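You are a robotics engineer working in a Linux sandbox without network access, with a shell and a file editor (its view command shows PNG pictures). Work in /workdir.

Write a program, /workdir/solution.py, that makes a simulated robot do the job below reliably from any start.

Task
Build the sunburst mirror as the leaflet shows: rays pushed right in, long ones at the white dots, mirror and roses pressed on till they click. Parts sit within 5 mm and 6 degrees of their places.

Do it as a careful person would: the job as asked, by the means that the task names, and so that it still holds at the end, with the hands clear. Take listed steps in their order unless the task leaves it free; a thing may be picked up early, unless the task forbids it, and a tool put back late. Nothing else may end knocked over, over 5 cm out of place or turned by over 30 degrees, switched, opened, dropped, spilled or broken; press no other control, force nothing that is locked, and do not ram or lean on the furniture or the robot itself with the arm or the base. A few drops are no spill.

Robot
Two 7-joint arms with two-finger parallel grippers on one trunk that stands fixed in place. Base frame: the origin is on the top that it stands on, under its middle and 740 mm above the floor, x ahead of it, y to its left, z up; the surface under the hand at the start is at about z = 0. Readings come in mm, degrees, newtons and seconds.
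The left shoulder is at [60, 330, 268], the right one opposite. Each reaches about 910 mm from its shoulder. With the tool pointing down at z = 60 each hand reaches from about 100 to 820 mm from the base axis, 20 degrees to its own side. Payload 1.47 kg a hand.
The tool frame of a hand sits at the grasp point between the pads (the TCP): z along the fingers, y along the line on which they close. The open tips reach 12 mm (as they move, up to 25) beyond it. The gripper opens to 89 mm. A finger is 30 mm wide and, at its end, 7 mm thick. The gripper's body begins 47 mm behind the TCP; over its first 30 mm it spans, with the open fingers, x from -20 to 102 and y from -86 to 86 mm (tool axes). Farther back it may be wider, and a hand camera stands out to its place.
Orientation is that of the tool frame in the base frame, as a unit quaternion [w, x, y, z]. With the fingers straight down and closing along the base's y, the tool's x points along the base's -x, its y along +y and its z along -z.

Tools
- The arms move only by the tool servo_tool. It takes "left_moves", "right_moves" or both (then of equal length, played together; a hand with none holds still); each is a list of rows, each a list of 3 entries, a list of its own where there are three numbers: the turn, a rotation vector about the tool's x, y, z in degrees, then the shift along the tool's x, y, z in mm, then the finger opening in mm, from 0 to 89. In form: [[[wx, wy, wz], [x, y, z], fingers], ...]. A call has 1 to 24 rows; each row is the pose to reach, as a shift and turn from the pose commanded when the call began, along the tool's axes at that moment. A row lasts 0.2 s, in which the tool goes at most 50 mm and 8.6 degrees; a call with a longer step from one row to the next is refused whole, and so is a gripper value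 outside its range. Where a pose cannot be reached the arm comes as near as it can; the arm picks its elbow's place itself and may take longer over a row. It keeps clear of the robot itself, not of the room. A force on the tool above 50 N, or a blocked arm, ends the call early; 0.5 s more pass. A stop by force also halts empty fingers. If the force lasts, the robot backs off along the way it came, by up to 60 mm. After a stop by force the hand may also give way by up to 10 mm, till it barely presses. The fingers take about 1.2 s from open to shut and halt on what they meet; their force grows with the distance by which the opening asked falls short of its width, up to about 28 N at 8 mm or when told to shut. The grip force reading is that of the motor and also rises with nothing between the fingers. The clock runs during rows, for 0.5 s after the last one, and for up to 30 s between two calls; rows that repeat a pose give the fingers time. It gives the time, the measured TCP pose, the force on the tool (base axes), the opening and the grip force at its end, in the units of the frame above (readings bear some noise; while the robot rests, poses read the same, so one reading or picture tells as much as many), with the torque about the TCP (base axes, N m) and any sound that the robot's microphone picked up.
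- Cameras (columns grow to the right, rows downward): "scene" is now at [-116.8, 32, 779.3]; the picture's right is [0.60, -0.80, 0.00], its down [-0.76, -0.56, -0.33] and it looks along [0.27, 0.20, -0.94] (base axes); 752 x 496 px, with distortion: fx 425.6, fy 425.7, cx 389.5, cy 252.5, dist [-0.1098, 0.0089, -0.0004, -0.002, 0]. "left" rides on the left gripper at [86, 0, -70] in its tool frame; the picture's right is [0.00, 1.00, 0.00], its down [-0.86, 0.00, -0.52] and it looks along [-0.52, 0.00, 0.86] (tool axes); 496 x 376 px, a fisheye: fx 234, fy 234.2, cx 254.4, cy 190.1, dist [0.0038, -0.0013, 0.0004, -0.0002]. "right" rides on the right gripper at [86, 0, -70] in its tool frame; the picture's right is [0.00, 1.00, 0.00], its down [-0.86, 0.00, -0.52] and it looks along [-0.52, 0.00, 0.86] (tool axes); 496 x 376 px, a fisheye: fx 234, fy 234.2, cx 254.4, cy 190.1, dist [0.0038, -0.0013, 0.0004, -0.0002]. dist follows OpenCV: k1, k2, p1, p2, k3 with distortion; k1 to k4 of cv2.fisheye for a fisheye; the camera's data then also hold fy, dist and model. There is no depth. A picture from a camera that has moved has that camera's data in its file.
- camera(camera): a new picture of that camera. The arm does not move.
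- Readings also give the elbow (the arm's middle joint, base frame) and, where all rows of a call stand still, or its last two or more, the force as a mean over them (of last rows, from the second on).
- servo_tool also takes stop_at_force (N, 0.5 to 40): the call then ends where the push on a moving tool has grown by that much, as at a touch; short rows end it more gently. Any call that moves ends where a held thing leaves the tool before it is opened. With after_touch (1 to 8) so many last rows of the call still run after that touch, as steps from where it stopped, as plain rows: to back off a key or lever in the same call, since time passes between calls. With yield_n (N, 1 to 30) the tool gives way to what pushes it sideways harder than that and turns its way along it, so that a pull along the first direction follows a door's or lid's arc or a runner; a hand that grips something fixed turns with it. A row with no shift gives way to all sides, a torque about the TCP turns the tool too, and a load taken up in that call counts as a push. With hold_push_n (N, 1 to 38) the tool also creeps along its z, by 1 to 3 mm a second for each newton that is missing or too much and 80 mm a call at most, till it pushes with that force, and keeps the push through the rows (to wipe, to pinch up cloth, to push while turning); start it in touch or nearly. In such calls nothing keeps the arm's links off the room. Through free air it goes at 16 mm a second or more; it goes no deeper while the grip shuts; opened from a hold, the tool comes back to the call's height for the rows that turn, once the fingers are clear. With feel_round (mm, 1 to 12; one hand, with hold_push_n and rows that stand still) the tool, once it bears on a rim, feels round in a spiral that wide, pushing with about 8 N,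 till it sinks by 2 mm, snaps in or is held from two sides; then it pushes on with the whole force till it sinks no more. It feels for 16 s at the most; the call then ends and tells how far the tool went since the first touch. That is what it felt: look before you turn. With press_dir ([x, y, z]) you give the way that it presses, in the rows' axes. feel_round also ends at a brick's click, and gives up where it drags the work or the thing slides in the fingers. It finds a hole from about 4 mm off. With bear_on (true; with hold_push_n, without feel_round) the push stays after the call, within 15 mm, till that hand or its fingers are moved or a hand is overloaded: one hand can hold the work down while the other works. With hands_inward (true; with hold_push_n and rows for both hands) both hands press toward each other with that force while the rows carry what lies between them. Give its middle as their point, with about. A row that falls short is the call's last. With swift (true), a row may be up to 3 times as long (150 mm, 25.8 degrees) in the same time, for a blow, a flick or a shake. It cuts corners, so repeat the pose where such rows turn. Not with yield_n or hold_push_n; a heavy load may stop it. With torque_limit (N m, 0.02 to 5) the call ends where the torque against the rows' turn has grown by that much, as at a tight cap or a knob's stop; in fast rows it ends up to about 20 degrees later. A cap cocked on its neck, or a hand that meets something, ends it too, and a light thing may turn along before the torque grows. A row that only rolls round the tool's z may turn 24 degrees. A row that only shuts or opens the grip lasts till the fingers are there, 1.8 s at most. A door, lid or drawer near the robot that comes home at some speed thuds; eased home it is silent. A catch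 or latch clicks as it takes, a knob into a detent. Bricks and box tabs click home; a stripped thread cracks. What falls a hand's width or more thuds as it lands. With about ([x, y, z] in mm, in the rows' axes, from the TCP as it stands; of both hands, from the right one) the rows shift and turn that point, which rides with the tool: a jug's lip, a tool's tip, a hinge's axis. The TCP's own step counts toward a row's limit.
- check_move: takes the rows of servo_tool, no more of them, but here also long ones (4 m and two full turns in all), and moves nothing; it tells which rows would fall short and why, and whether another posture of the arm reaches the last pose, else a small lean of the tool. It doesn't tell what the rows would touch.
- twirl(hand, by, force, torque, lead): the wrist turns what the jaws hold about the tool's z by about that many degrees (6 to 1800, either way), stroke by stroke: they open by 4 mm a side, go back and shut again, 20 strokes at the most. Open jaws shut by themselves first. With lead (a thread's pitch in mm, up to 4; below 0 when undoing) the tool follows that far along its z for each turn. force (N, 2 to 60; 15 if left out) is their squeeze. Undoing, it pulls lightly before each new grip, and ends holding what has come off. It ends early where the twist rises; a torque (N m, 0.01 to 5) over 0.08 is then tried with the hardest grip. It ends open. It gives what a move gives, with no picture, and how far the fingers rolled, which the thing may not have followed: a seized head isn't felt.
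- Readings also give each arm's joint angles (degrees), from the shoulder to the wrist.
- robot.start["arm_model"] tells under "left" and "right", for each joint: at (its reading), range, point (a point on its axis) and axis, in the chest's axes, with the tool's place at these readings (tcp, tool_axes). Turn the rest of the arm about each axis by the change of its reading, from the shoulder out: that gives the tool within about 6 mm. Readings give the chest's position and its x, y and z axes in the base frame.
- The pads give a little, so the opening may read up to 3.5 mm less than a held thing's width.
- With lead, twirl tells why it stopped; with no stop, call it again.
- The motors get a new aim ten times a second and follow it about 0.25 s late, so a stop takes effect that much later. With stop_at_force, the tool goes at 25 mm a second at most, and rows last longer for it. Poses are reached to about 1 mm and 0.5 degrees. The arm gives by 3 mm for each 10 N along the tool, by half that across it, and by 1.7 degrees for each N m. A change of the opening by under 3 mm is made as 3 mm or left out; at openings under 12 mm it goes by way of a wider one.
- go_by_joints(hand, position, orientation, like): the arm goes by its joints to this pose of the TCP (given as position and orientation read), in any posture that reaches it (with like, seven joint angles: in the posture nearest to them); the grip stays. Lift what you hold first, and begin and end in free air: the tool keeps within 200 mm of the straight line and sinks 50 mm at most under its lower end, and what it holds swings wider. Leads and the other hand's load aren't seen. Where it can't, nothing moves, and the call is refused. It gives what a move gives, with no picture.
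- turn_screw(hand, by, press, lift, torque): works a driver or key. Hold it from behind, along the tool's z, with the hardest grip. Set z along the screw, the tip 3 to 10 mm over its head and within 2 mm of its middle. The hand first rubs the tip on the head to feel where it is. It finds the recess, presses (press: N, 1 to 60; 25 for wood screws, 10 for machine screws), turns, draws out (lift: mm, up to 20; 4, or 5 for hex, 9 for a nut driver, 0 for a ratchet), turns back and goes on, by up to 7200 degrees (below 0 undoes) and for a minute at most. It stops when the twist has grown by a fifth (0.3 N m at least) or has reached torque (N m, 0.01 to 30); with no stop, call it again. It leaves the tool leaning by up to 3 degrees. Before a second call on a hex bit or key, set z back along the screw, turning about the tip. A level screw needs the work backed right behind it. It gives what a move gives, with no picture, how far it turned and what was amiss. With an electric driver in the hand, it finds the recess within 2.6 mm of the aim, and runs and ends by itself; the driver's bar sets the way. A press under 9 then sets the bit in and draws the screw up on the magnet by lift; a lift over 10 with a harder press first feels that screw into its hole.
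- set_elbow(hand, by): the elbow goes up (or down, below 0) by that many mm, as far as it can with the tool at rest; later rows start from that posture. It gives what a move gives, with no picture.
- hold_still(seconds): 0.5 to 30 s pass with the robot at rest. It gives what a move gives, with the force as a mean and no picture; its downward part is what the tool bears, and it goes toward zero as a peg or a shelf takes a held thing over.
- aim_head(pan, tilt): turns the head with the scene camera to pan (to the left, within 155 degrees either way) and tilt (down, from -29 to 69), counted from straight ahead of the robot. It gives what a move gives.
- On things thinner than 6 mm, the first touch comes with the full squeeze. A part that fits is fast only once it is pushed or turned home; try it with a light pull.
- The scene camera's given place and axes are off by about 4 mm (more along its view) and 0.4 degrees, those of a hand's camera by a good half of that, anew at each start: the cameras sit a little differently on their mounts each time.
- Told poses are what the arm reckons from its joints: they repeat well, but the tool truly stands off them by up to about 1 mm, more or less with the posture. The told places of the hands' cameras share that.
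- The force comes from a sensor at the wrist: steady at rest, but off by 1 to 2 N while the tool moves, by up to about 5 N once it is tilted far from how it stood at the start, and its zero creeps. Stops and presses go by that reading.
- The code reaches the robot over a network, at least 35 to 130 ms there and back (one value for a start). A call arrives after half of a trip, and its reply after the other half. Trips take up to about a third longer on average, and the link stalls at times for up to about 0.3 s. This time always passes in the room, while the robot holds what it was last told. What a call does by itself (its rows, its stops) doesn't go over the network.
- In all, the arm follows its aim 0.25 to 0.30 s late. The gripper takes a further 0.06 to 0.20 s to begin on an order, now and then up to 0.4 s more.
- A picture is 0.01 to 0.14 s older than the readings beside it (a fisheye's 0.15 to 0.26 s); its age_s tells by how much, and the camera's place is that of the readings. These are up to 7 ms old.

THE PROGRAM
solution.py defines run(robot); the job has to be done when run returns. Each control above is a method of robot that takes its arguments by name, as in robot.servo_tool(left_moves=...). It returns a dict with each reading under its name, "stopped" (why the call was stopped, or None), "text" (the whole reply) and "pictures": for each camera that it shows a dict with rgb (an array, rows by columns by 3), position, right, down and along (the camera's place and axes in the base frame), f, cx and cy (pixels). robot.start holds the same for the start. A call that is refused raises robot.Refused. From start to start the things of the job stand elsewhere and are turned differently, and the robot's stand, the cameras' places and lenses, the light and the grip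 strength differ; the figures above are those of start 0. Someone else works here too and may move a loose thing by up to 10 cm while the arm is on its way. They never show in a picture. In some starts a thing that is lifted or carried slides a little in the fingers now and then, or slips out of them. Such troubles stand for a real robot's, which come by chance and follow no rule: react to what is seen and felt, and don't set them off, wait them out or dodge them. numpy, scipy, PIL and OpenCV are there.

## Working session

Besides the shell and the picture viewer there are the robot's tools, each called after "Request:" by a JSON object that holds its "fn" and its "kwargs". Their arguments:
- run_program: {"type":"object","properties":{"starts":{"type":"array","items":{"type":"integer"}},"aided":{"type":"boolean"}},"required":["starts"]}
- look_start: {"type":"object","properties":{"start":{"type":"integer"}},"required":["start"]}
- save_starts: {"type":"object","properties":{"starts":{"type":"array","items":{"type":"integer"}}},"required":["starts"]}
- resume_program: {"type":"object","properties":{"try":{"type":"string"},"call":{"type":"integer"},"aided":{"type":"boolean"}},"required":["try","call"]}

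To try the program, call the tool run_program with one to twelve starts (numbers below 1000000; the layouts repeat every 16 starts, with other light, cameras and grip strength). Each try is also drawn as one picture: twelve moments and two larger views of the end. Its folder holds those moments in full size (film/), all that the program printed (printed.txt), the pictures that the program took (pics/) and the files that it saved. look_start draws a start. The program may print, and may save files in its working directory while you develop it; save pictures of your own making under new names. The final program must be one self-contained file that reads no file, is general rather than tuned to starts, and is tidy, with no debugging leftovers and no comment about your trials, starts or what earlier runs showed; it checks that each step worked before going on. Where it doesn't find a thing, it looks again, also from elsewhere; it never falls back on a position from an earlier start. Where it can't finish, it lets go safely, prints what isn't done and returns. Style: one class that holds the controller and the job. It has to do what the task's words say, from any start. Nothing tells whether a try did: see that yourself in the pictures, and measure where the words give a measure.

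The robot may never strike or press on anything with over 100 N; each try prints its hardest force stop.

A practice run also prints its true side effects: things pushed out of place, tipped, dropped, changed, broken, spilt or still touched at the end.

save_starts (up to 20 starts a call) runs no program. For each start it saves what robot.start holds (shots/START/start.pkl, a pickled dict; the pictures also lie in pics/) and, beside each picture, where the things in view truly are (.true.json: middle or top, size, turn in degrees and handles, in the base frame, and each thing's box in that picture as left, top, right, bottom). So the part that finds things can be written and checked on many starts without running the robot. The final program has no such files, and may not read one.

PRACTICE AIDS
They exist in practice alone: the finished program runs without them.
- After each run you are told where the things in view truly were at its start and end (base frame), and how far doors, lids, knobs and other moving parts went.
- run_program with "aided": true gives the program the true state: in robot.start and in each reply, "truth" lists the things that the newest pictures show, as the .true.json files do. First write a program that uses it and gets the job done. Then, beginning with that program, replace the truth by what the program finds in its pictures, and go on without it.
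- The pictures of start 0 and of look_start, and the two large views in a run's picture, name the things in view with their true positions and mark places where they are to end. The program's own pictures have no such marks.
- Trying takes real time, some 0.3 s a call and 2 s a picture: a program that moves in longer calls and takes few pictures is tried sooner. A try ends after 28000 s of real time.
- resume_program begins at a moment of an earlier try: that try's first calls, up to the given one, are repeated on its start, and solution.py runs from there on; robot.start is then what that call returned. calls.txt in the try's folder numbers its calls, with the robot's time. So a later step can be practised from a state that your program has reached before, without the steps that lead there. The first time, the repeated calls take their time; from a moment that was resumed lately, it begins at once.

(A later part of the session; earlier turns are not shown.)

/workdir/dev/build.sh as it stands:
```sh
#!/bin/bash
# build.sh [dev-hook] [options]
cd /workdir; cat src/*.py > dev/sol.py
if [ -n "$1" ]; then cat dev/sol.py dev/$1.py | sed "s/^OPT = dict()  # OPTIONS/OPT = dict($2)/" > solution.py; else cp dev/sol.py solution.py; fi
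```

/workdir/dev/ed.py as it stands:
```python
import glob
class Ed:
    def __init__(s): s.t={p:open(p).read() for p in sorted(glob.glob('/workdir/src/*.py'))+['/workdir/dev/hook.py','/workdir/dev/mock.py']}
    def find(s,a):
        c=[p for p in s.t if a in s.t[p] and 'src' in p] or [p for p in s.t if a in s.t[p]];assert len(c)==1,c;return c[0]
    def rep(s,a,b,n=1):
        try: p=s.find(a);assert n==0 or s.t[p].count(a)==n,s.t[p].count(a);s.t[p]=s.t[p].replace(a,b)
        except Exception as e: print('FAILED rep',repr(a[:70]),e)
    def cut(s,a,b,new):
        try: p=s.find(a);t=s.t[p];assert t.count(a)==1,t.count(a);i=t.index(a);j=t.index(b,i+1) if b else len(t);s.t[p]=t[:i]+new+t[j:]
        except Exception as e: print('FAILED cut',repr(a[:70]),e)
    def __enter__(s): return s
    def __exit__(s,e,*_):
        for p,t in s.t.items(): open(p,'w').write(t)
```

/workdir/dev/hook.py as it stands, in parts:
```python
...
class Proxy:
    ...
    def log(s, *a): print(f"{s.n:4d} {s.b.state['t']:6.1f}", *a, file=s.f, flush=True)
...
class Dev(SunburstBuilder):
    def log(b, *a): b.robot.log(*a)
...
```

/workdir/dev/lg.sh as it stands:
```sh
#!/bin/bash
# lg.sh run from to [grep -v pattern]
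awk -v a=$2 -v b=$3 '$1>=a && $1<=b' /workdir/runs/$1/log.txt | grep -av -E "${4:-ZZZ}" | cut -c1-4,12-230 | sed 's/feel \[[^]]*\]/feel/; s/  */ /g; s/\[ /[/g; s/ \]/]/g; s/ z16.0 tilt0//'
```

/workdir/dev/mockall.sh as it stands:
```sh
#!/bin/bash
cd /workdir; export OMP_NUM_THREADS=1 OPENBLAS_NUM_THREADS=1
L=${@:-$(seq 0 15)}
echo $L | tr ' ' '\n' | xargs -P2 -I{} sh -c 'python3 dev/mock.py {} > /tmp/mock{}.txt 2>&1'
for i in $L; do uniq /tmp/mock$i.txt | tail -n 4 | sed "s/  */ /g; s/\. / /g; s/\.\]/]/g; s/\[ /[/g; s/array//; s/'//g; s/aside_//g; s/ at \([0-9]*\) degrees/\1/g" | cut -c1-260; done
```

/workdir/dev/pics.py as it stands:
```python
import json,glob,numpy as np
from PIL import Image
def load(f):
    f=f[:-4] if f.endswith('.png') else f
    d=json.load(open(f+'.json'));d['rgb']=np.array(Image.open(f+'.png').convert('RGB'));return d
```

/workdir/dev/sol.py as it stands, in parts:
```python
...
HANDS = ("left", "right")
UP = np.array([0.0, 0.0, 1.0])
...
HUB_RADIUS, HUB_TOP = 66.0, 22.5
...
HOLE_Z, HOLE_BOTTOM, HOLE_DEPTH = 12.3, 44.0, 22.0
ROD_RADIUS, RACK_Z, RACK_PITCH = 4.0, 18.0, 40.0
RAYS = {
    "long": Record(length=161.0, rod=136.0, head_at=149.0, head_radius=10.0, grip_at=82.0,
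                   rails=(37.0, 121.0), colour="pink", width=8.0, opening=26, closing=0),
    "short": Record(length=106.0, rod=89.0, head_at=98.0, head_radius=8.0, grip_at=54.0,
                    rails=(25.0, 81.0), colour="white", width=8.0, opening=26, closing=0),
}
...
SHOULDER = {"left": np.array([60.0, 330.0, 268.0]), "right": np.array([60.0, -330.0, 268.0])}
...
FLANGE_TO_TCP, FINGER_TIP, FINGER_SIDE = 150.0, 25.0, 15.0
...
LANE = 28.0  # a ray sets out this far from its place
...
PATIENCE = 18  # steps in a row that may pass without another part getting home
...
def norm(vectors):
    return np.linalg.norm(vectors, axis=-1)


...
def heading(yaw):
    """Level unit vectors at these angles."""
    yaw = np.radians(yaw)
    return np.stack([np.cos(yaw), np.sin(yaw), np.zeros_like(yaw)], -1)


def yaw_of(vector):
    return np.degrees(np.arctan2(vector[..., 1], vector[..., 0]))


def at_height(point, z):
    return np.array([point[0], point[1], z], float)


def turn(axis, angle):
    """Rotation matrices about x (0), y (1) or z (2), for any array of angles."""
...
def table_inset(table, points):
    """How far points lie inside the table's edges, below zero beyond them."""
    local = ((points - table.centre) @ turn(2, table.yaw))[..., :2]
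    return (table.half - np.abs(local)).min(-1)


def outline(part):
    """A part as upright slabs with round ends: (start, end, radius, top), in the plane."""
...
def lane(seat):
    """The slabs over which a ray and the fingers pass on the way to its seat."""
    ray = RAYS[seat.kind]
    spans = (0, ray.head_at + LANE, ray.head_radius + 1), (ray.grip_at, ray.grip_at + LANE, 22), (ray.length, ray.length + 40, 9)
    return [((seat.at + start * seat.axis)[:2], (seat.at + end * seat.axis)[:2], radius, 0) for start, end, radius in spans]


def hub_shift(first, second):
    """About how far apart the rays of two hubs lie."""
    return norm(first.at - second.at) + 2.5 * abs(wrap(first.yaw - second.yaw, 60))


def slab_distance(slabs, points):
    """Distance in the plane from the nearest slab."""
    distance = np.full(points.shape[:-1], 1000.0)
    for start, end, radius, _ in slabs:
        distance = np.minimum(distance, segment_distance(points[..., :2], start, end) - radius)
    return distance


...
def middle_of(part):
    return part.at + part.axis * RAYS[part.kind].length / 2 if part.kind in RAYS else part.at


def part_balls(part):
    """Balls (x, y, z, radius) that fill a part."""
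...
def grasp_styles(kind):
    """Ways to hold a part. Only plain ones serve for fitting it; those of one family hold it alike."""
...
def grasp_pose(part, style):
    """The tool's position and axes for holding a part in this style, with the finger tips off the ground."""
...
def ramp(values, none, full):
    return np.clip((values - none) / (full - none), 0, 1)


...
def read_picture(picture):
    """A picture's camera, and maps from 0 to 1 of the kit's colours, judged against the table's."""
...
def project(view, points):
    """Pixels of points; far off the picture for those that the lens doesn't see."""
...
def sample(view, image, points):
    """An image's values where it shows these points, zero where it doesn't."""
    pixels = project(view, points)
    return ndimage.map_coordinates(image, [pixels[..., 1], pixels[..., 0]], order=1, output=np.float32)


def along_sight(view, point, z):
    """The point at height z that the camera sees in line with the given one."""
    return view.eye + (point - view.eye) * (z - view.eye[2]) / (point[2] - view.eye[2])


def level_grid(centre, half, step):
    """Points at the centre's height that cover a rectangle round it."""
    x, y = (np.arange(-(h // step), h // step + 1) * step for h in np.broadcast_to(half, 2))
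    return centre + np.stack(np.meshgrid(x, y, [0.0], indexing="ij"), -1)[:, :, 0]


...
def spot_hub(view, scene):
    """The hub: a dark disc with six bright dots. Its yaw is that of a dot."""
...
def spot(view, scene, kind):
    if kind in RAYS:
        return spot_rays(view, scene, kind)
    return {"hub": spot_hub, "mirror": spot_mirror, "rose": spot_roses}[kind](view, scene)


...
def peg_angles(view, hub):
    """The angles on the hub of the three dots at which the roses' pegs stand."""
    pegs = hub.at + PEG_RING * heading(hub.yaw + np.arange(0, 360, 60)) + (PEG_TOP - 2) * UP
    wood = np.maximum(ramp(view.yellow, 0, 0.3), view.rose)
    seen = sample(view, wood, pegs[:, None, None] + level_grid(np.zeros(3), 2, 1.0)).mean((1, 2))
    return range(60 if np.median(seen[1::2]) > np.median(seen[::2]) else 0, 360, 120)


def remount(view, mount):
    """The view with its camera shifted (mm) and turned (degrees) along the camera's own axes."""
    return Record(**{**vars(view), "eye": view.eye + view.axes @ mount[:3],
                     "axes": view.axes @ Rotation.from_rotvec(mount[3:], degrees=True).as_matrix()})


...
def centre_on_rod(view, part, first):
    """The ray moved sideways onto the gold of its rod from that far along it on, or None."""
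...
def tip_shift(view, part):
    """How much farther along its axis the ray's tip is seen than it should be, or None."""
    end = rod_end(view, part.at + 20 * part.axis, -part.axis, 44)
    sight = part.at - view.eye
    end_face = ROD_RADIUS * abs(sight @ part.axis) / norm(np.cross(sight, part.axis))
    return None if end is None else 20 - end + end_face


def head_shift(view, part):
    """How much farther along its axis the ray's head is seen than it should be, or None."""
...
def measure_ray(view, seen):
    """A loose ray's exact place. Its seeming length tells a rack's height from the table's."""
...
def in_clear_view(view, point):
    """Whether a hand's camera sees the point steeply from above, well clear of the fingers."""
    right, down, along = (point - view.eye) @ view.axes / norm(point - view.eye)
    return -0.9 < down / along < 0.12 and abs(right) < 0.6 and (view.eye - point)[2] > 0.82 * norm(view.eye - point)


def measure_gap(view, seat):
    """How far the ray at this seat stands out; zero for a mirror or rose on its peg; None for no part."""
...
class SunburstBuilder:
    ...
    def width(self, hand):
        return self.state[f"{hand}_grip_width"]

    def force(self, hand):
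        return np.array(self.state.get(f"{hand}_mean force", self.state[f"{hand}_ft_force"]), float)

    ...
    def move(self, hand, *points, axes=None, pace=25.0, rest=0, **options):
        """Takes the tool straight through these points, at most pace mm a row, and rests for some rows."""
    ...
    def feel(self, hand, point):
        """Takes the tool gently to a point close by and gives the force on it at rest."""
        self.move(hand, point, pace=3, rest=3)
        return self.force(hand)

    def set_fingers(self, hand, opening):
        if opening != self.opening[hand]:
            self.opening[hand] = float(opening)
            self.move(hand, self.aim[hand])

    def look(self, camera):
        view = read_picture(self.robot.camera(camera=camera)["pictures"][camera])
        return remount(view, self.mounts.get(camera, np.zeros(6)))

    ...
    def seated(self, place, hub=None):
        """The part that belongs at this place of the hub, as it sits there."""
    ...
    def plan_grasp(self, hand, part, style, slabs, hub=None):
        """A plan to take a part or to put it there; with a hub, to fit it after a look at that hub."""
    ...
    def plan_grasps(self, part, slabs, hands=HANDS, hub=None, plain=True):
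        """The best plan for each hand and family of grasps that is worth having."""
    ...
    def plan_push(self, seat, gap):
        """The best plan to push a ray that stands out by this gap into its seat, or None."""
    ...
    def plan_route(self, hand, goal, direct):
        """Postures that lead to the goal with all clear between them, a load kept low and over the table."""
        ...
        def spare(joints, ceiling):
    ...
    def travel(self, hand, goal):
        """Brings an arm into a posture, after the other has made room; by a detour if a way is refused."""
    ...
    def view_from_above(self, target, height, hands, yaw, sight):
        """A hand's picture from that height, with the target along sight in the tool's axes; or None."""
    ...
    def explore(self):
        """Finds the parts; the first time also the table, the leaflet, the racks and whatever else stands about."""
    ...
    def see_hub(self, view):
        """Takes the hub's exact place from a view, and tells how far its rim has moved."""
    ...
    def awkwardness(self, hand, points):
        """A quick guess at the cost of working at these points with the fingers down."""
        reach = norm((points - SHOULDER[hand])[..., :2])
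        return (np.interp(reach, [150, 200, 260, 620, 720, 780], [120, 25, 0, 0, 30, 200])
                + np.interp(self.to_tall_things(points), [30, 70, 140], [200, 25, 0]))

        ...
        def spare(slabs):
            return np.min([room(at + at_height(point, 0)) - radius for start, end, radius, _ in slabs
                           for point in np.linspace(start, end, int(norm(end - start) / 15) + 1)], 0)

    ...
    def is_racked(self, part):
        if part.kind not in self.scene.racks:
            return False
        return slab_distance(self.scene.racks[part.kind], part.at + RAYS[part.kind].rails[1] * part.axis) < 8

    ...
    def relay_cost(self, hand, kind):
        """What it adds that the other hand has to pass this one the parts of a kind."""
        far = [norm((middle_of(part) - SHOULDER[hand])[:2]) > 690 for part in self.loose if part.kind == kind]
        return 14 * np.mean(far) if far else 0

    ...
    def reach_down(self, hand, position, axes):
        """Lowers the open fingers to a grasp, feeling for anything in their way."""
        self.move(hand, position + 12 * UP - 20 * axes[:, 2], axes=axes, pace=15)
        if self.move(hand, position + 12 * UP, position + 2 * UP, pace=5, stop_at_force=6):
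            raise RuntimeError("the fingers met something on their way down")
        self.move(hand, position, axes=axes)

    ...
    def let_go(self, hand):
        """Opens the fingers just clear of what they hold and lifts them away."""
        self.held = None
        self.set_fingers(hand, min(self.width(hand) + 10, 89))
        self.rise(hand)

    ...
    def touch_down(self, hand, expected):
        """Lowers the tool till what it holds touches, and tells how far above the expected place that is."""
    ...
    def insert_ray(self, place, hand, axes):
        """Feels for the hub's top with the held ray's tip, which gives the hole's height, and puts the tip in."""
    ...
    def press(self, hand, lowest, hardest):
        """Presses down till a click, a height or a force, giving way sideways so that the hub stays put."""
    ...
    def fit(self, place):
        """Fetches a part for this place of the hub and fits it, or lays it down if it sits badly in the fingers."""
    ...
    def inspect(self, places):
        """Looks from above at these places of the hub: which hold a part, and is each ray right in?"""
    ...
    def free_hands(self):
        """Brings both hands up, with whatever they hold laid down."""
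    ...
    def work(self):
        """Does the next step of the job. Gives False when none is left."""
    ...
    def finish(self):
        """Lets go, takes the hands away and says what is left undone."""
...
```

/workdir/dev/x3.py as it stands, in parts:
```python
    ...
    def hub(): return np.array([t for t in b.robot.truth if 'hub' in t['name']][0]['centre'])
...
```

```bash
cd /workdir; dev/lg.sh 020_start11 0 999 'grip [0-9]|posture' | sed 's/180:[^ ]* //; s/300:[^ ]* //' | cut -c1-170; python3 - <<'E'
import sys;sys.path.insert(0,'/workdir/dev')
import cv2,glob,numpy as np
fs=['runs/018_start10/pics/478_right.png',sorted(glob.glob('runs/018_start13/pics/*.png'))[-1]]
cv2.imwrite('/tmp/m.png',np.hstack([cv2.imread(f) for f in fs]));print(fs)
E
```

```text
 178 G down [-88. -787. 16.] 117.0 0 240:-0.4/z12/t1 F [-0.2 -0.5 0.2]
 181 G ready 0 -2 [-69. -788. 17.] 117.0 0 240:0.6/z12/t2 F [-0.1 -0.7 -0.1]
 182 G entry [-71. -788. 16.] 117.0 0 240:-0.4/z12/t1 F [-1. -0.4 -0.1]
 184 G 13 [-74. -788. 16.] 117.0 0 240:0.6/z12/t1 F [-2.2 0.2 -4.3]
 185 G 9 [-79. -788. 16.] 117.0 0 240:0.6/z12/t1 F [-2.3 -0.6 -2.8]
 189 G released [-79. -787. 16.] 117.0 0 240:-0.4/z12/t1 F [-0.3 -0.6 0.]
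 192 G ready 5 0 [-79. -787. 16.] 117.0 0 240:19.7/z12/t5 F [-0.2 -0.6 0.1]
 193 G entry [-79. -787. 16.] 117.0 0 240:16.7/z12/t5 F [-0.3 -0.5 -0.]
 195 G 13 [-80. -787. 16.] 117.0 0 240:13.7/z12/t5 F [-0.5 -0.9 -0.]
 196 G 9 [-80. -787. 16.] 117.0 0 240:9.6/z12/t5 F [-0.4 -0.4 0.1]
 200 G released [-80. -787. 16.] 117.0 0 240:-0.4/z12/t1 F [-0.3 -0.3 0.1]
 203 G ready -8 0 [-80. -787. 16.] 117.0 0 240:18.7/z12/t8 F [0. -0.4 -0.1]
 204 G entry [-80. -787. 16.] 117.0 0 240:15.7/z12/t8 F [-0.4 -0.1 -0.2]
 206 G 13 [-80. -787. 16.] 117.0 0 240:12.7/z12/t8 F [-0.7 -0.8 -1.]
 207 G 9 [-81. -787. 16.] 117.0 0 240:9.7/z12/t8 F [-0.3 0.1 -0.6]
 211 G released [-81. -787. 16.] 117.0 0 240:0.6/z12/t1 F [-0.3 -0.3 -0.1]
 214 G ready 11 -3 [-81. -787. 16.] 117.0 0 240:19.7/z12/t11 F [-0.1 -0.6 -0.1]
 215 G entry [-81. -787. 16.] 117.0 0 240:16.7/z12/t11 F [-0.3 -0.5 0.1]
 217 G 13 [-82. -788. 16.] 117.0 0 240:15.7/z12/t11 F [-2.2 -1.1 -3.3]
 218 G 9 [-82. -788. 16.] 117.0 0 240:11.7/z12/t11 F [-2. -0.8 -3.4]
 222 G released [-82. -787. 16.] 117.0 0 240:-0.4/z12/t1 F [-0.4 -0.4 0.2]
 225 G ready 22 -3 [-82. -787. 16.] 117.0 0 240:19.7/z12/t22 F [-0.3 -0.5 -0.1]
 226 G entry [-83. -787. 16.] 117.0 0 240:17.7/z12/t22 F [-0.8 -0.8 0.3]
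 228 G 13 [-85. -787. 16.] 117.0 0 240:17.7/z12/t22 F [-2.1 -1.7 -3.]
 229 G 9 [-89. -787. 16.] 117.0 0 240:16.7/z12/t22 F [-2.4 -2.2 -2.9]
 233 G released [-91. -787. 16.] 117.0 0 240:1.6/z12/t1 F [-0.4 -0.4 0.]
 236 G ready 22 -6 [-90. -786. 16.] 117.0 0 240:18.7/z12/t22 F [-0.4 -0.6 -0.2]
 237 G entry [-93. -786. 16.] 117.0 0 240:18.7/z12/t22 F [-0.4 -0.4 0.1]
 239 G 13 [-94. -787. 16.] 116.0 0 240:18.8/z12/t22 F [-4.2 -3.1 -7.7]
 240 G 9 [-97. -787. 16.] 116.0 0 240:18.7/z12/t22 F [-4.3 -3.1 -7.3]
 244 G released [-100. -786. 16.] 117.0 0 240:0.6/z12/t5 F [-0.3 -0.4 -0.]
 247 G ready 11 0 [-87. -787. 16.] 117.0 0 240:6.6/z12/t14 F [0.1 -0.1 -0.7]
 248 G entry [-90. -787. 16.] 117.0 0 240:6.6/z12/t14 F [-1.3 -0.4 -0.1]
 250 G 13 [-93. -786. 16.] 117.0 0 240:5.7/z12/t14 F [-0.3 -0.6 -0.2]
 251 G 9 [-97. -787. 16.] 117.0 0 240:6.6/z12/t14 F [-0.7 -0.4 -0.2]
 255 G released [-98. -786. 16.] 117.0 0 240:-0.4/z12/t6 F [-0.6 -0.3 0.1]
['runs/018_start10/pics/478_right.png', 'runs/018_start13/pics/831_left.png']
```

View /tmp/m.png

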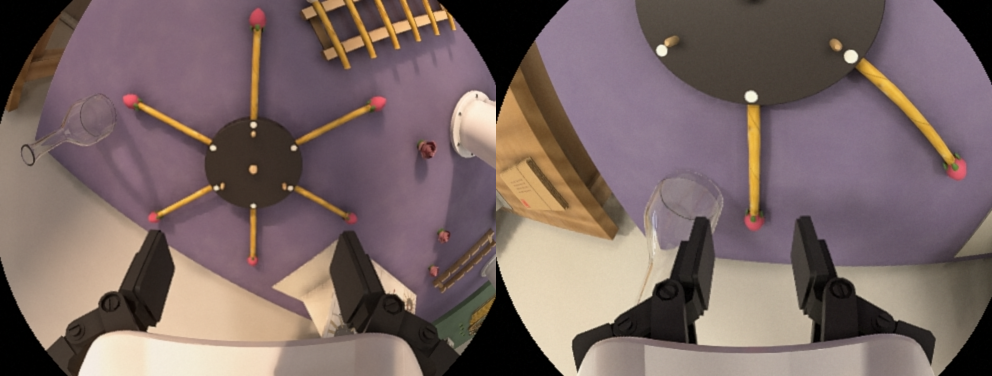

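```bash
cd /workdir; ls runs/018_start2/pics | grep png | tr '\n' ' ' | sed 's/.png//g' | cut -c200-900; python3 - <<'E'
import sys;sys.path.insert(0,'/workdir/dev')
from sol import *
from pics import *
import pickle
w=pickle.load(open('runs/018_start2/world29.pkl','rb'));sc=Record(table=w[0],leaflet=w[1])
c=np.array([405,163,23.]);ims=[]
for f in sorted(glob.glob('runs/018_start2/pics/*.png'),key=lambda f:int(f.split('/')[-1].split('_')[0]))[47:100]:
    v=read_picture(load(f));px=project(v,c)
    if 10<px[0]<v.rgb.shape[1]-10 and 10<px[1]<v.rgb.shape[0]-10 and len(ims)<16:
        h=int(110*v.focal[0]/norm(v.eye-c));im=cv2.resize(cv2.getRectSubPix(v.rgb,(2*h,2*h),tuple(px)),(150,150),interpolation=cv2.INTER_CUBIC)
        r=spot_hub(v,sc);cv2.putText(im,f.split('/')[-1][:6]+(' %.2f'%r[0].score if r else ''),(2,14),0,0.5,(0,255,0),1);ims.append(im)
ims+=[ims[0]*0]*(16-len(ims));cv2.imwrite('/tmp/m2.png',np.vstack([np.hstack(ims[:8]),np.hstack(ims[8:])])[...,::-1])
E
```

```text
 068_right 070_right 074_right 084_left 1002_left 1004_left 1006_left 1008_left 1012_right 1014_right 1016_right 1018_right 1021_scene 1023_scene 1025_scene 104_left 107_left 115_left 138_left 140_left 142_left 144_left 147_left 151_right 153_right 155_right 158_right 161_scene 163_scene 165_scene 168_left 171_left 188_left 192_left 194_left 196_left 198_left 201_right 203_right 206_right 208_right 211_scene 213_scene 215_scene 218_left 220_left 222_left 224_left 229_right 231_right 233_right 235_right 238_scene 240_scene 242_scene 245_left 247_left 249_left 251_left 256_right 258_right 260_right 262_right 265_scene 267_scene 269_scene 271_left 273_left 275_left 277_left 280_right 283_right 2
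```

View /tmp/m2.png

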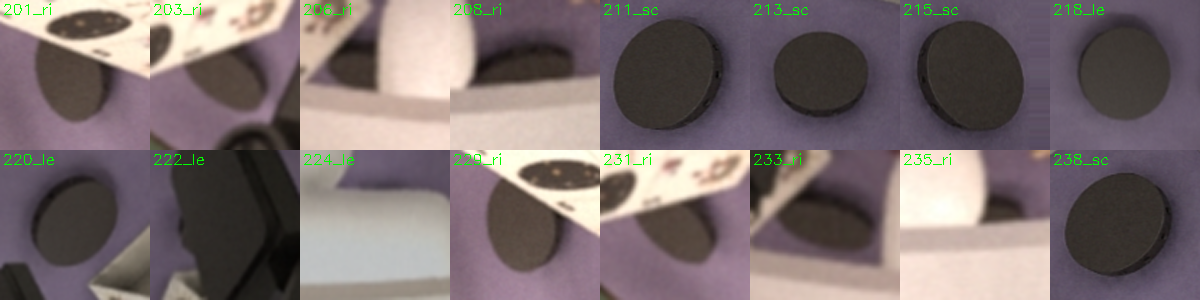

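```bash
cd /workdir; cat > /tmp/s.py <<'E'
import sys;sys.path.insert(0,'/workdir/dev')
from sol import *
from pics import *
import pickle
np.set_printoptions(precision=1,suppress=True)
w=pickle.load(open('runs/018_start10/world29.pkl','rb'));sc=Record(table=w[0],leaflet=w[1])
for f in sorted(glob.glob('runs/018_start10/pics/*right.json')):
    d=json.load(open(f))
    if norm(np.array(d['position'])-(225,-535,180))<40:
        v=read_picture(load(f[:-5]));v=remount(v,np.array([1.27, -2.39, -4.14, -0.31, 0.09, 0.12]))
        s=min(spot(v,sc,'short'),key=lambda s:norm(middle_of(s)-(200,-614,15)));c=centre_on_rod(v,s,10)
        print(f,s.at,yaw_of(s.axis),c.at,yaw_of(c.axis),tip_shift(v,c),head_shift(v,c),measure_ray(v,s))
        g=(v.gold*255).astype('uint8');y=np.clip(v.yellow*200,0,255).astype('uint8')
        cv2.imwrite('/tmp/m.png',cv2.resize(np.hstack([x[20:220,150:350] for x in(v.rgb[...,::-1],np.dstack([g]*3),np.dstack([y]*3))]),None,fx=2,fy=2));break
E
python3 /tmp/s.py
```

```text
runs/018_start10/pics/488_right.json [ 215.5 -571.9   15. ] -109.98637811410555 [ 217.7 -572.7   15. ] -111.01268907165294 -1.6955117771042598 -5.990864079061211 namespace(kind='short', at=array([ 217.4, -573.9,    4. ]), axis=array([-0.4, -0.9,  0. ]), misfit=np.float64(-1.2515847701310037))
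```

View /tmp/m.png

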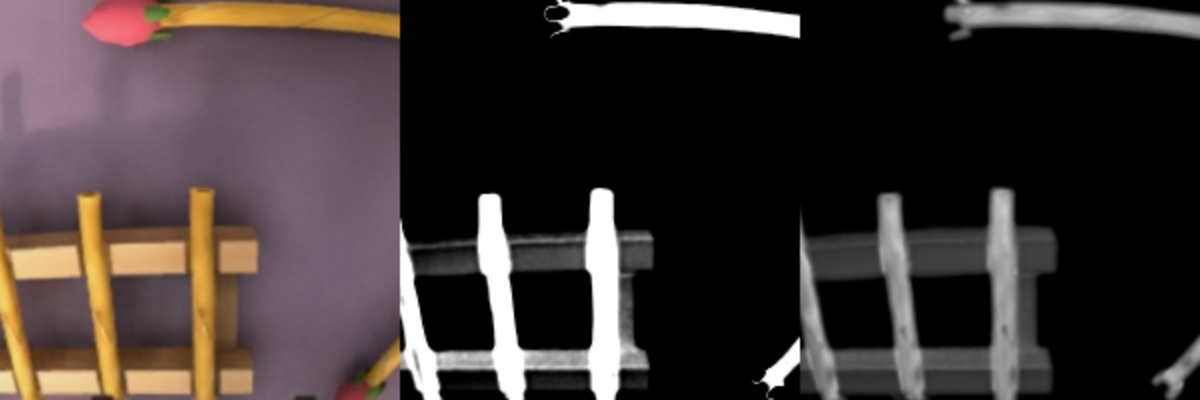

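```bash
cd /workdir; cp -r src src_018; cat > /tmp/e3.py <<'E'
from ed import Ed
with Ed() as e:
    e.rep("FLANGE_TO_TCP, FINGER_TIP, FINGER_SIDE = 150.0, 25.0, 15.0","FLANGE_TO_TCP, FINGER_TIP = 150.0, 25.0")
    e.cut("LANE = 28.0","BLOCKED =",'''LANE = 25.0  # a ray sets out this far from its place
ENTRY = 7.0  # at this depth a ray's tip is past the funnel of its hole
OVERSHOOT = 0.4  # a ray is pushed this much past the bottom of its hole
FLATS = 8.25  # a rod that reads wider is gripped across its edges, and so is turned wrong for its hole
GOOD_FIT, WORST_FIT = 2.3, 3.4  # a ray is pushed till it is off its place by less than the first, and again from the second
''')
    e.rep("PATIENCE = 18  # steps in a row that may pass without another part getting home\n","PATIENCE = 18  # steps in a row that may pass without another part getting home\nMOST_STEPS, MOST_TROUBLES = 110, 12\n")
    e.cut("    spans = (0, ray.head_at + LANE","    return [((seat.at",'''    spans = (0, ray.rod, ROD_RADIUS), (ray.head_at, ray.head_at + LANE, ray.head_radius + 1), (ray.grip_at, ray.grip_at + LANE, 21)
''')
    e.rep("family=spin, plain=not (pitch or slide),","family=(spin, pitch),\n                         plain=not (roll or slide) and abs(pitch) < 20,")
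    e.rep('''        gold = sample(view, view.gold, part.at + stations[:, None, None] * part.axis + sides[:, None] * across)
''','''        tint = sample(view, view.yellow, part.at + stations[:, None, None] * part.axis + sides[:, None] * across)
        gold = ramp(tint / max(np.median(tint.max(1)), 0.45), 0.55, 0.8)
''')
    e.rep("clean = (gold.sum(1) > 7) &","clean = (gold.sum(1) > 5) &")
    e.cut("def measure_ray(","\n\ndef measure_round",'''def measure_ray(view, seen, heights):
    """A loose ray's exact place, or None. Its seeming length tells which pair of heights its tip and head are at."""
    ray, lies = RAYS[seen.kind], []
    for pair in heights:
        tip, head = (along_sight(view, end, z) for end, z in zip((seen.at, seen.at + ray.head_at * seen.axis), pair))
        lie = centre_on_rod(view, Record(kind=seen.kind, at=tip, axis=(head - tip) / norm(head - tip)), 10)
        at_tip, at_head = (tip_shift(view, lie), head_shift(view, lie)) if lie else (None, None)
        if at_tip is not None:
            lies.append(Record(kind=lie.kind, at=lie.at + at_tip * lie.axis, axis=lie.axis,
                               misfit=9.0 if at_head is None else at_head - at_tip))
    return min(lies, key=lambda lie: abs(lie.misfit), default=None)
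''')
    e.rep("measure_ray(view, seen) if part.kind","measure_ray(view, seen, self.resting_heights(seen)) if part.kind")
    e.rep('''    # ------------------------------------------------------------ choosing where to work
''','''    def resting_heights(self, ray):
        """The pairs of heights at which this loose ray's tip and head may lie."""
        racked, flat = (RACK_Z, RACK_Z), (ROD_RADIUS, RAYS[ray.kind].head_radius)
        if self.is_racked(ray):
            return [racked]
        near_rack = slab_distance(sum(self.scene.racks.values(), []), part_balls(ray)).min() < 10
        return [flat, racked] if near_rack or ray.kind not in self.scene.racks else [flat]

    # ------------------------------------------------------------ choosing where to work
''')
    e.cut("def measure_gap(",None,'''def measure_fit(view, seat):
    """How far the ray at this seat stands out and its middle aside; zeros for a mirror or rose; None for no part."""
    if seat.kind == "rose":
        return (0, 0) if sample(view, view.rose, level_grid(seat.at + 20 * UP, 9, 1.0)).mean() > 0.4 else None
    if seat.kind == "mirror":
        return (0, 0) if sample(view, view.gold, seat.at + 9 * UP + 26.5 * heading(np.arange(360))).mean() > 0.25 else None
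    ray = RAYS[seat.kind]
    lying = Record(kind=seat.kind, at=seat.at, axis=seat.axis + (ray.head_radius - HOLE_Z) / ray.head_at * UP)
    lying = centre_on_rod(view, lying, HOLE_DEPTH + 10)
    gap = head_shift(view, lying) if lying and norm(lying.at - seat.at) < 5 else None
    if gap is None or not -6 < gap < HOLE_DEPTH - 1:
        return None
    return gap, (middle_of(lying) - middle_of(seat)) @ np.cross(UP, seat.axis)
''')
    e.cut("    def plan_push(","    def plan_route(","")
    e.cut("            grip, head, behind =","        lanes = np.add",'''            grip, head = (at + seat.at + far * seat.axis for far in (ray.grip_at + LANE / 2, ray.head_at))
            tightest = np.minimum(tightest, np.minimum(spare(outline(seat)), table_inset(table, head) - 3))
            free = spare(lane(seat))
            grounds.append(np.where(free > 2, 70 * np.exp(-free / 8), np.inf))
            efforts.append(np.min([self.awkwardness(hand, grip) + self.relay_cost(hand, place.kind) for hand in HANDS], 0))
''')
    e.rep("cost = 500 * np.exp(-tightest / 8)","cost = 400 * np.exp(-tightest / 8)")
    e.rep("[150, 225], [250, 40])","[150, 225], [600, 400])")
    e.rep("BLOCKED = 90.0","BLOCKED = 150.0")
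    e.cut("        push = self.plan_push(seat, HOLE","\n    def is_open",'''        plans = self.plan_grasps(seat, slabs, hub=site).values()
        return min((plan.cost + self.relay_cost(plan.hand, seat.kind) for plan in plans), default=np.inf)
''')
    e.cut("    def plan_grasps(","    def plan_route(",'''    def plan_grasps(self, part, slabs, hands=HANDS, hub=None, plain=True):
        """The best plan for each hand and family of grasps that is worth having."""
        plans = {}
        for hand in hands:
            if norm((middle_of(part) - SHOULDER[hand])[:2]) > 900:
                continue
            for style in grasp_styles(part.kind):
                key = hand, style.family if plain else None
                if (style.plain or not plain) and (key not in plans or style.cost + 8 < plans[key].cost):
                    plan = self.plan_grasp(hand, part, style, slabs, hub)
                    if plan and (key not in plans or plan.cost < plans[key].cost):
                        plans[key] = plan
        return plans

''')
    e.cut("    def insert_ray(","    def press(self",'''    def insert_ray(self, place, hand, axes):
        """Feels for the hub's top with the held ray's tip, which gives the hole's height, and pushes the ray in."""
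        seat = self.seated(place)
        home = seat.at - axes @ self.held.at
        on_top = home + (HOLE_DEPTH - 7) * seat.axis + (HUB_TOP + ROD_RADIUS - HOLE_Z) * UP
        self.move(hand, on_top + 55 * UP, on_top + 10 * UP, axes=axes, pace=16, rest=4)
        free = self.force(hand)
        error = self.touch_down(hand, on_top, free)
        if abs(error) > 3.5:
            return False
        mouth, on_top = home + error * UP + LANE * seat.axis, on_top + (error + 4) * UP
        over_mouth = at_height(mouth, on_top[2])
        self.move(hand, on_top, on_top, over_mouth, over_mouth, over_mouth, mouth, pace=6)
        self.move(hand, mouth - (LANE - HOLE_DEPTH + ENTRY) * seat.axis, pace=2, rest=3)
        place.filled, place.gap, self.held = True, HOLE_DEPTH - ENTRY, None
        self.slide_in(place, hand, free)
        return True

    def square_up(self, hand, seat):
        """Rolls a gripped ray that has its tip in the hub, a little at a time, till its flats face the fingers."""
        position, axes = self.aim[hand], self.axes(hand)
        for _ in range(3):
            if self.width(hand) < FLATS:
                break
            for opening, roll in ((18, -8), (0, 8), (18, 0)):
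                rolled = Rotation.from_rotvec(roll * seat.axis, degrees=True).as_matrix()
                self.set_fingers(hand, opening)
                self.move(hand, seat.at + rolled @ (position - seat.at), axes=rolled @ axes)
            self.set_fingers(hand, 0)

    def slide_in(self, place, hand, free):
        """Slides a gripped ray to the bottom of its hole. It bears down a little, or the hub would slide along."""
        seat = self.seated(place)
        self.square_up(hand, seat)
        for _ in range(5):
            load = (self.force(hand) - free)[2]
            if 0.3 < load < 2.0:
                break
            self.feel(hand, self.aim[hand] + np.clip(0.45 * (load - 1.1), -1, 1) * UP)
        self.move(hand, self.aim[hand] - (place.gap + OVERSHOOT) * seat.axis, pace=1.5, rest=3)
        self.let_go(hand)
        self.inspect([place])

    def push_in(self, place):
        """Grips a ray that sits in its hole but is not right in, or askew, and slides it home."""
        self.inspect([place])
        if place.home or not place.filled:
            return
        ray = self.seated(place)
        slabs = [slab for slab in self.slabs(without=self.hub) if slab_distance(outline(ray), slab[1]) > 0]
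        plan = min(self.plan_grasps(ray, slabs, hub=self.hub).values(), key=lambda plan: plan.cost, default=None)
        if not plan:
            raise RuntimeError(f"the place for a part ({place.kind}) is out of reach")
        self.set_fingers(plan.hand, RAYS[place.kind].opening)
        self.travel(plan.hand, plan.joints)
        if self.see_hub(self.look(plan.hand)) > 12:
            raise RuntimeError("the hub has moved")
        position, axes = grasp_pose(self.seated(place), plan.style)
        self.reach_down(plan.hand, position + place.gap * ray.axis, axes)
        free = self.feel(plan.hand, self.aim[plan.hand])
        self.set_fingers(plan.hand, 0)
        place.gap -= OVERSHOOT
        self.slide_in(place, plan.hand, free)

''')
    e.rep('''    def touch_down(self, hand, expected):''','''    def touch_down(self, hand, expected, free):''')
    e.rep('''        free = self.force(hand)
        for height in np.arange(2.5''','''        for height in np.arange(2.5''')
    e.rep('''        self.held = None
        self.set_fingers(hand, min(self.width(hand) + 10, 89))''','''        self.held = None
        self.set_fingers(hand, min(max(self.width(hand), 8) + 10, 89))''')
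    e.cut("        way = 1 if held.style.spin else -1","\n    def press_home",'''        along = held.part.axis @ held.axes * (1, 0, 1)
        ray = Record(kind=held.part.kind, at=self.position(held.hand) + axes @ held.at, axis=axes @ along)
        slid = head_shift(view, ray) if held.style.spin else tip_shift(view, ray)
        if slid is not None:
            held.at += slid * along
        return slid is not None and abs(slid) < 12
''')
    e.rep("Record(spin=held.style.spin, pitch=0, roll=0, slide=0))[1] @ turn(1, held.style.pitch)","Record(spin=held.style.spin, pitch=0, roll=0, slide=0))[1]\n            axes = axes @ turn(0, held.style.roll) @ turn(1, held.style.pitch)")
    e.cut("    def inspect(","    # ------------------------------------------------------------ the job",'''    def inspect(self, places):
        """Looks from above at these places of the hub, and at all filled ones if it has moved: what sits there, and how?"""
        seen = []
        while places:
            first = places[0]
            yaw, out = self.hub.yaw + first.angle, {"long": 70, "short": 50}.get(first.kind, 0)
            view = self.view_from_above(self.hub.at + out * heading(yaw), 300, tuple(self.mounts) or HANDS, yaw, (-0.2, 0, 0.98))
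            if not view:
                raise RuntimeError("the hub can't be looked at")
            if self.see_hub(view) > 4:
                places = places + [place for place in self.places if place.filled]
            roses = [place for place in self.places if place.kind == "rose"]
            if not any(place.filled for place in roses):
                for place, angle in zip(roses, peg_angles(view, self.hub)):
                    place.angle = angle
            for place in self.places:
                seat = self.seated(place)
                far_end = seat.at + RAYS[place.kind].length * seat.axis if place.kind in RAYS else seat.at
                if place is first or place not in seen and in_clear_view(view, far_end):
                    self.judge(place, measure_fit(view, seat) if place.kind in self.stages_begun else None)
                    seen.append(place)
            places = [place for place in places if place not in seen]

    def judge(self, place, fit):
        """Notes whether a place is filled and its part home. A mirror or rose is home once it has clicked."""
        place.filled, place.gap = bool(fit), fit[0] if fit else 0.0
        most = WORST_FIT if place.home else GOOD_FIT
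        place.home = place.filled and (np.hypot(max(fit[0], 0), fit[1]) < most if place.kind in RAYS else place.home)

''')
    e.rep('''        self.inspect([place for place in self.places if place.filled])
        self.loose = [part''','''        if self.site and hub_shift(self.hub, self.site) < 200:
            self.inspect([place for place in self.places if place.kind in self.stages_begun])
        self.loose = [part''')
    e.cut("        troubled, most_home, patience","        self.finish()",'''        troubled, troubles, most_home, patience = True, 0, 0, PATIENCE
        for _ in range(MOST_STEPS):
            try:
                if troubled:
                    self.free_hands()
                    self.explore()
                    troubled = False
                if not self.work():
                    break
            except (RuntimeError, self.robot.Refused) as trouble:
                print(f"Looking again: {trouble}.")
                troubled, troubles = True, troubles + 1
            home = sum(place.home for place in self.places)
            most_home, patience = max(home, most_home), PATIENCE if home > most_home else patience - 1
            if not patience or troubles > MOST_TROUBLES:
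                break
''')
    e.rep("    def touch_down(b,h,e): return 0","    def touch_down(b,*a): return 0")
    e.rep("    def fit(b, p):","    def judge(b, p, f): super().judge(p, f); p.aside = f[1] if f else 0\n    def square_up(b, h, s): w = b.width(h); super().square_up(h, s); w > FLATS and b.log('  SQUARE', w, b.width(h))\n    def let_go(b, h): b.log('      feel-end', np.round(b.force(h) @ b.axes(h), 2).tolist()); super().let_go(h)\n    def fit(b, p):")
    e.rep("{f'{p.gap:.1f}' if p.filled else 'EMPTY'}","{f'{p.gap:.1f}' + (f'/{p.aside:.0f}' if abs(p.aside) > 1.5 else '') if p.filled else 'EMPTY'}")
E
cd dev; PYTHONPATH=. python3 /tmp/e3.py; cd ..; dev/build.sh; dev/mockall.sh | grep -v "is built" | sed 's/np.float64//'
```

```text
0 (([352., 680]), (1.5), 82, 12, 400) {hub: 1, long: 2, rose: 1} l7 l38 l36 l14 l4 l9 l8 l11 l10 l8 l13 l6 l5 l3 l4 l34 l5 calls 375 worst [4 9 29 49 24 8] top 312 t 11 101
Looking again: the left arm has no clear way.
1 (([-66., -788]), (6.5), 91, 12, 400) {hub: 1, short: 1, trouble: 1, rose: 2} r36 r9 r8 r11 r9 r8 r16 r4 r6 r8 r8 r11 r11 r42 r37 r7 r4 calls 384 worst [9 1 2 33 24 -1] top 328 t 11 91
Looking again: a part (short) could not be taken.
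Not fitted: short90, short150, short210, short270, short330, mirror0, rose0, rose120, rose240.
2 (([360., 334]), (23.5), 364, 12, 403) {hub: 1, long: 2, short: 55, trouble: 8} l14 l8 l23 l29 r7 l16 l27 l15 calls 943 worst [42 12 70 10 54 7] top 218 t 13 120
3 (([366., -560]), (31.5), 197, 12, 470) {hub: 1} r7 r15 r14 r13 r22 r16 r9 r31 r53 r52 r34 r50 r7 r32 r5 r6 r9 calls 330 worst [27 8 8 9 54 -7] top 193 t 12 62
4 (([-62., 700]), (28.5), 1138, 11, 533) {rose: 1, hub: 2, mirror: 1} l10 l22 l30 l16 l10 l21 l25 l23 l19 l9 l29 l9 l5 l22 l7 l8 l12 l38 calls 375 worst [14 2 11 54 54 8] top 304 t 9 89
Looking again: a part (short) is out of reach.
Not fitted: short330, mirror0, rose0, rose120, rose240.
5 (([222., -680]), (10.0), 154, 12, 411) {hub: 1, short: 4, trouble: 8} r7 r9 r6 r16 r28 r8 r7 r35 r10 r20 r14 r10 calls 322 worst [6 12 34 160 68 11] top 324 t 13 74
6 (([-24., 798]), (50.0), 1269, 10, 600) {hub: 3, mirror: 1} l42 l8 l11 l5 l5 l12 l2 l12 l12 l8 l8 l8 l11 l2 l11 l5 l9 l41 l34 calls 370 worst [6 13 23 85 63 4] top 340 t 9 51
Looking again: the right arm has no clear way.
7 (([-22., -734]), (5.0), 132, 12, 400) {rose: 2, hub: 1, mirror: 1, trouble: 1} r34 r13 r9 r9 r21 r11 r19 r8 r3 r9 r17 r7 r10 r37 r7 r3 r7 r4 calls 372 worst [8 22 32 21 24 11] top 231 t 10 53
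Looking again: there is no room to build.
Looking again: nosite.
Not fitted: long0, long60, long120, long180, long240, long300, short30, short90, short150, short210, short270, short330, mirror0, rose0, rose120, rose240.
8 None {trouble: 8} calls 3 worst [999 999 999 999 999 999] top 0 t 0 2
9 (([390., 256]), (38.0), 178, 12, 400) {rose: 1, hub: 1, long: 1, short: 4} l8 l38 r18 r7 r11 l18 l89 r43 r10 l9 r15 l10 l6 r6 l9 r5 r6 calls 457 worst [6 8 33 3 54 -85] top 199 t 17 59
10 (([394., -546]), (40.0), 294, 12, 447) {mirror: 1, hub: 1} r37 r37 r19 r7 r19 r26 r5 r13 r13 r22 r15 r11 r6 r4 r8 r4 r35 calls 331 worst [10 1 12 16 90 6] top 386 t 11 63
11 (([-62., -794]), (0.0), 86, 12, 400) {rose: 3, hub: 1} r37 r18 r6 r6 r10 r11 r9 r10 r4 r12 r12 r10 r10 r45 r3 r6 r5 calls 373 worst [13 14 40 32 24 2] top 201 t 11 53
12 (([408., 314]), (3.0), 961, 10, 413) {hub: 3, short: 5, mirror: 1, rose: 1} l5 l8 l10 r15 r6 l55 l3 l55 l11 l5 l26 r13 l14 l3 l26 l6 l5 l5 l13 calls 483 worst [23 17 10 36 54 8] top 208 t 14 53
13 (([18., 762]), (53.0), 1297, 10, 600) {rose: 1, hub: 3} l9 l12 l16 l6 l5 l16 l4 l16 l16 l13 l7 l6 l13 l4 l12 l36 l7 l37 l35 calls 367 worst [9 14 35 46 90 1] top 272 t 12 33
Looking again: a part (mirror) is out of reach.
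Not fitted: mirror0, rose0, rose120, rose240.
14 (([96., 734]), (22.0), 180, 12, 418) {rose: 1, hub: 1, trouble: 7} l35 l21 l8 l27 l8 l4 l11 l10 l11 l14 l7 l36 l35 calls 282 worst [36 13 81 54 67 14] top 202 t 11 31
15 (([242., -796]), (31.5), 889, 11, 400) {hub: 2} r34 r14 r24 r4 r7 r7 r5 r14 r8 r8 r6 r6 r2 r8 r5 r2 r4 r35 calls 363 worst [7 0 36 172 90 -8] top 357 t 11 103
```

```bash
cd /workdir; ls; ls runs | tail -30; wc -l src/* solution.py; cat dev/build.sh
```

```text
dev
lst.py
pics
runs
shots
solution.py
src
src_016
src_017
src_018
start0
010_start2
010_start3
010_start4
010_start5
010_start6
010_start7
011_start10
011_start11
011_start12
011_start13
011_start14
011_start15
011_start8
011_start9
012_start13
013_start11
014_start11
015_start11
016_start0
016_start11
016_start13
016_start3
017_start11
017_start2
018_start10
018_start11
018_start13
018_start2
019_start11
020_start11
    78 src/00_head.py
   258 src/10_geometry.py
   454 src/20_vision.py
   912 src/30_class.py
  1702 solution.py
  3404 total
#!/bin/bash
# build.sh [dev-hook] [options]
cd /workdir; cat src/*.py > dev/sol.py
if [ -n "$1" ]; then cat dev/sol.py dev/$1.py | sed "s/^OPT = dict()  # OPTIONS/OPT = dict($2)/" > solution.py; else cp dev/sol.py solution.py; fi
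```

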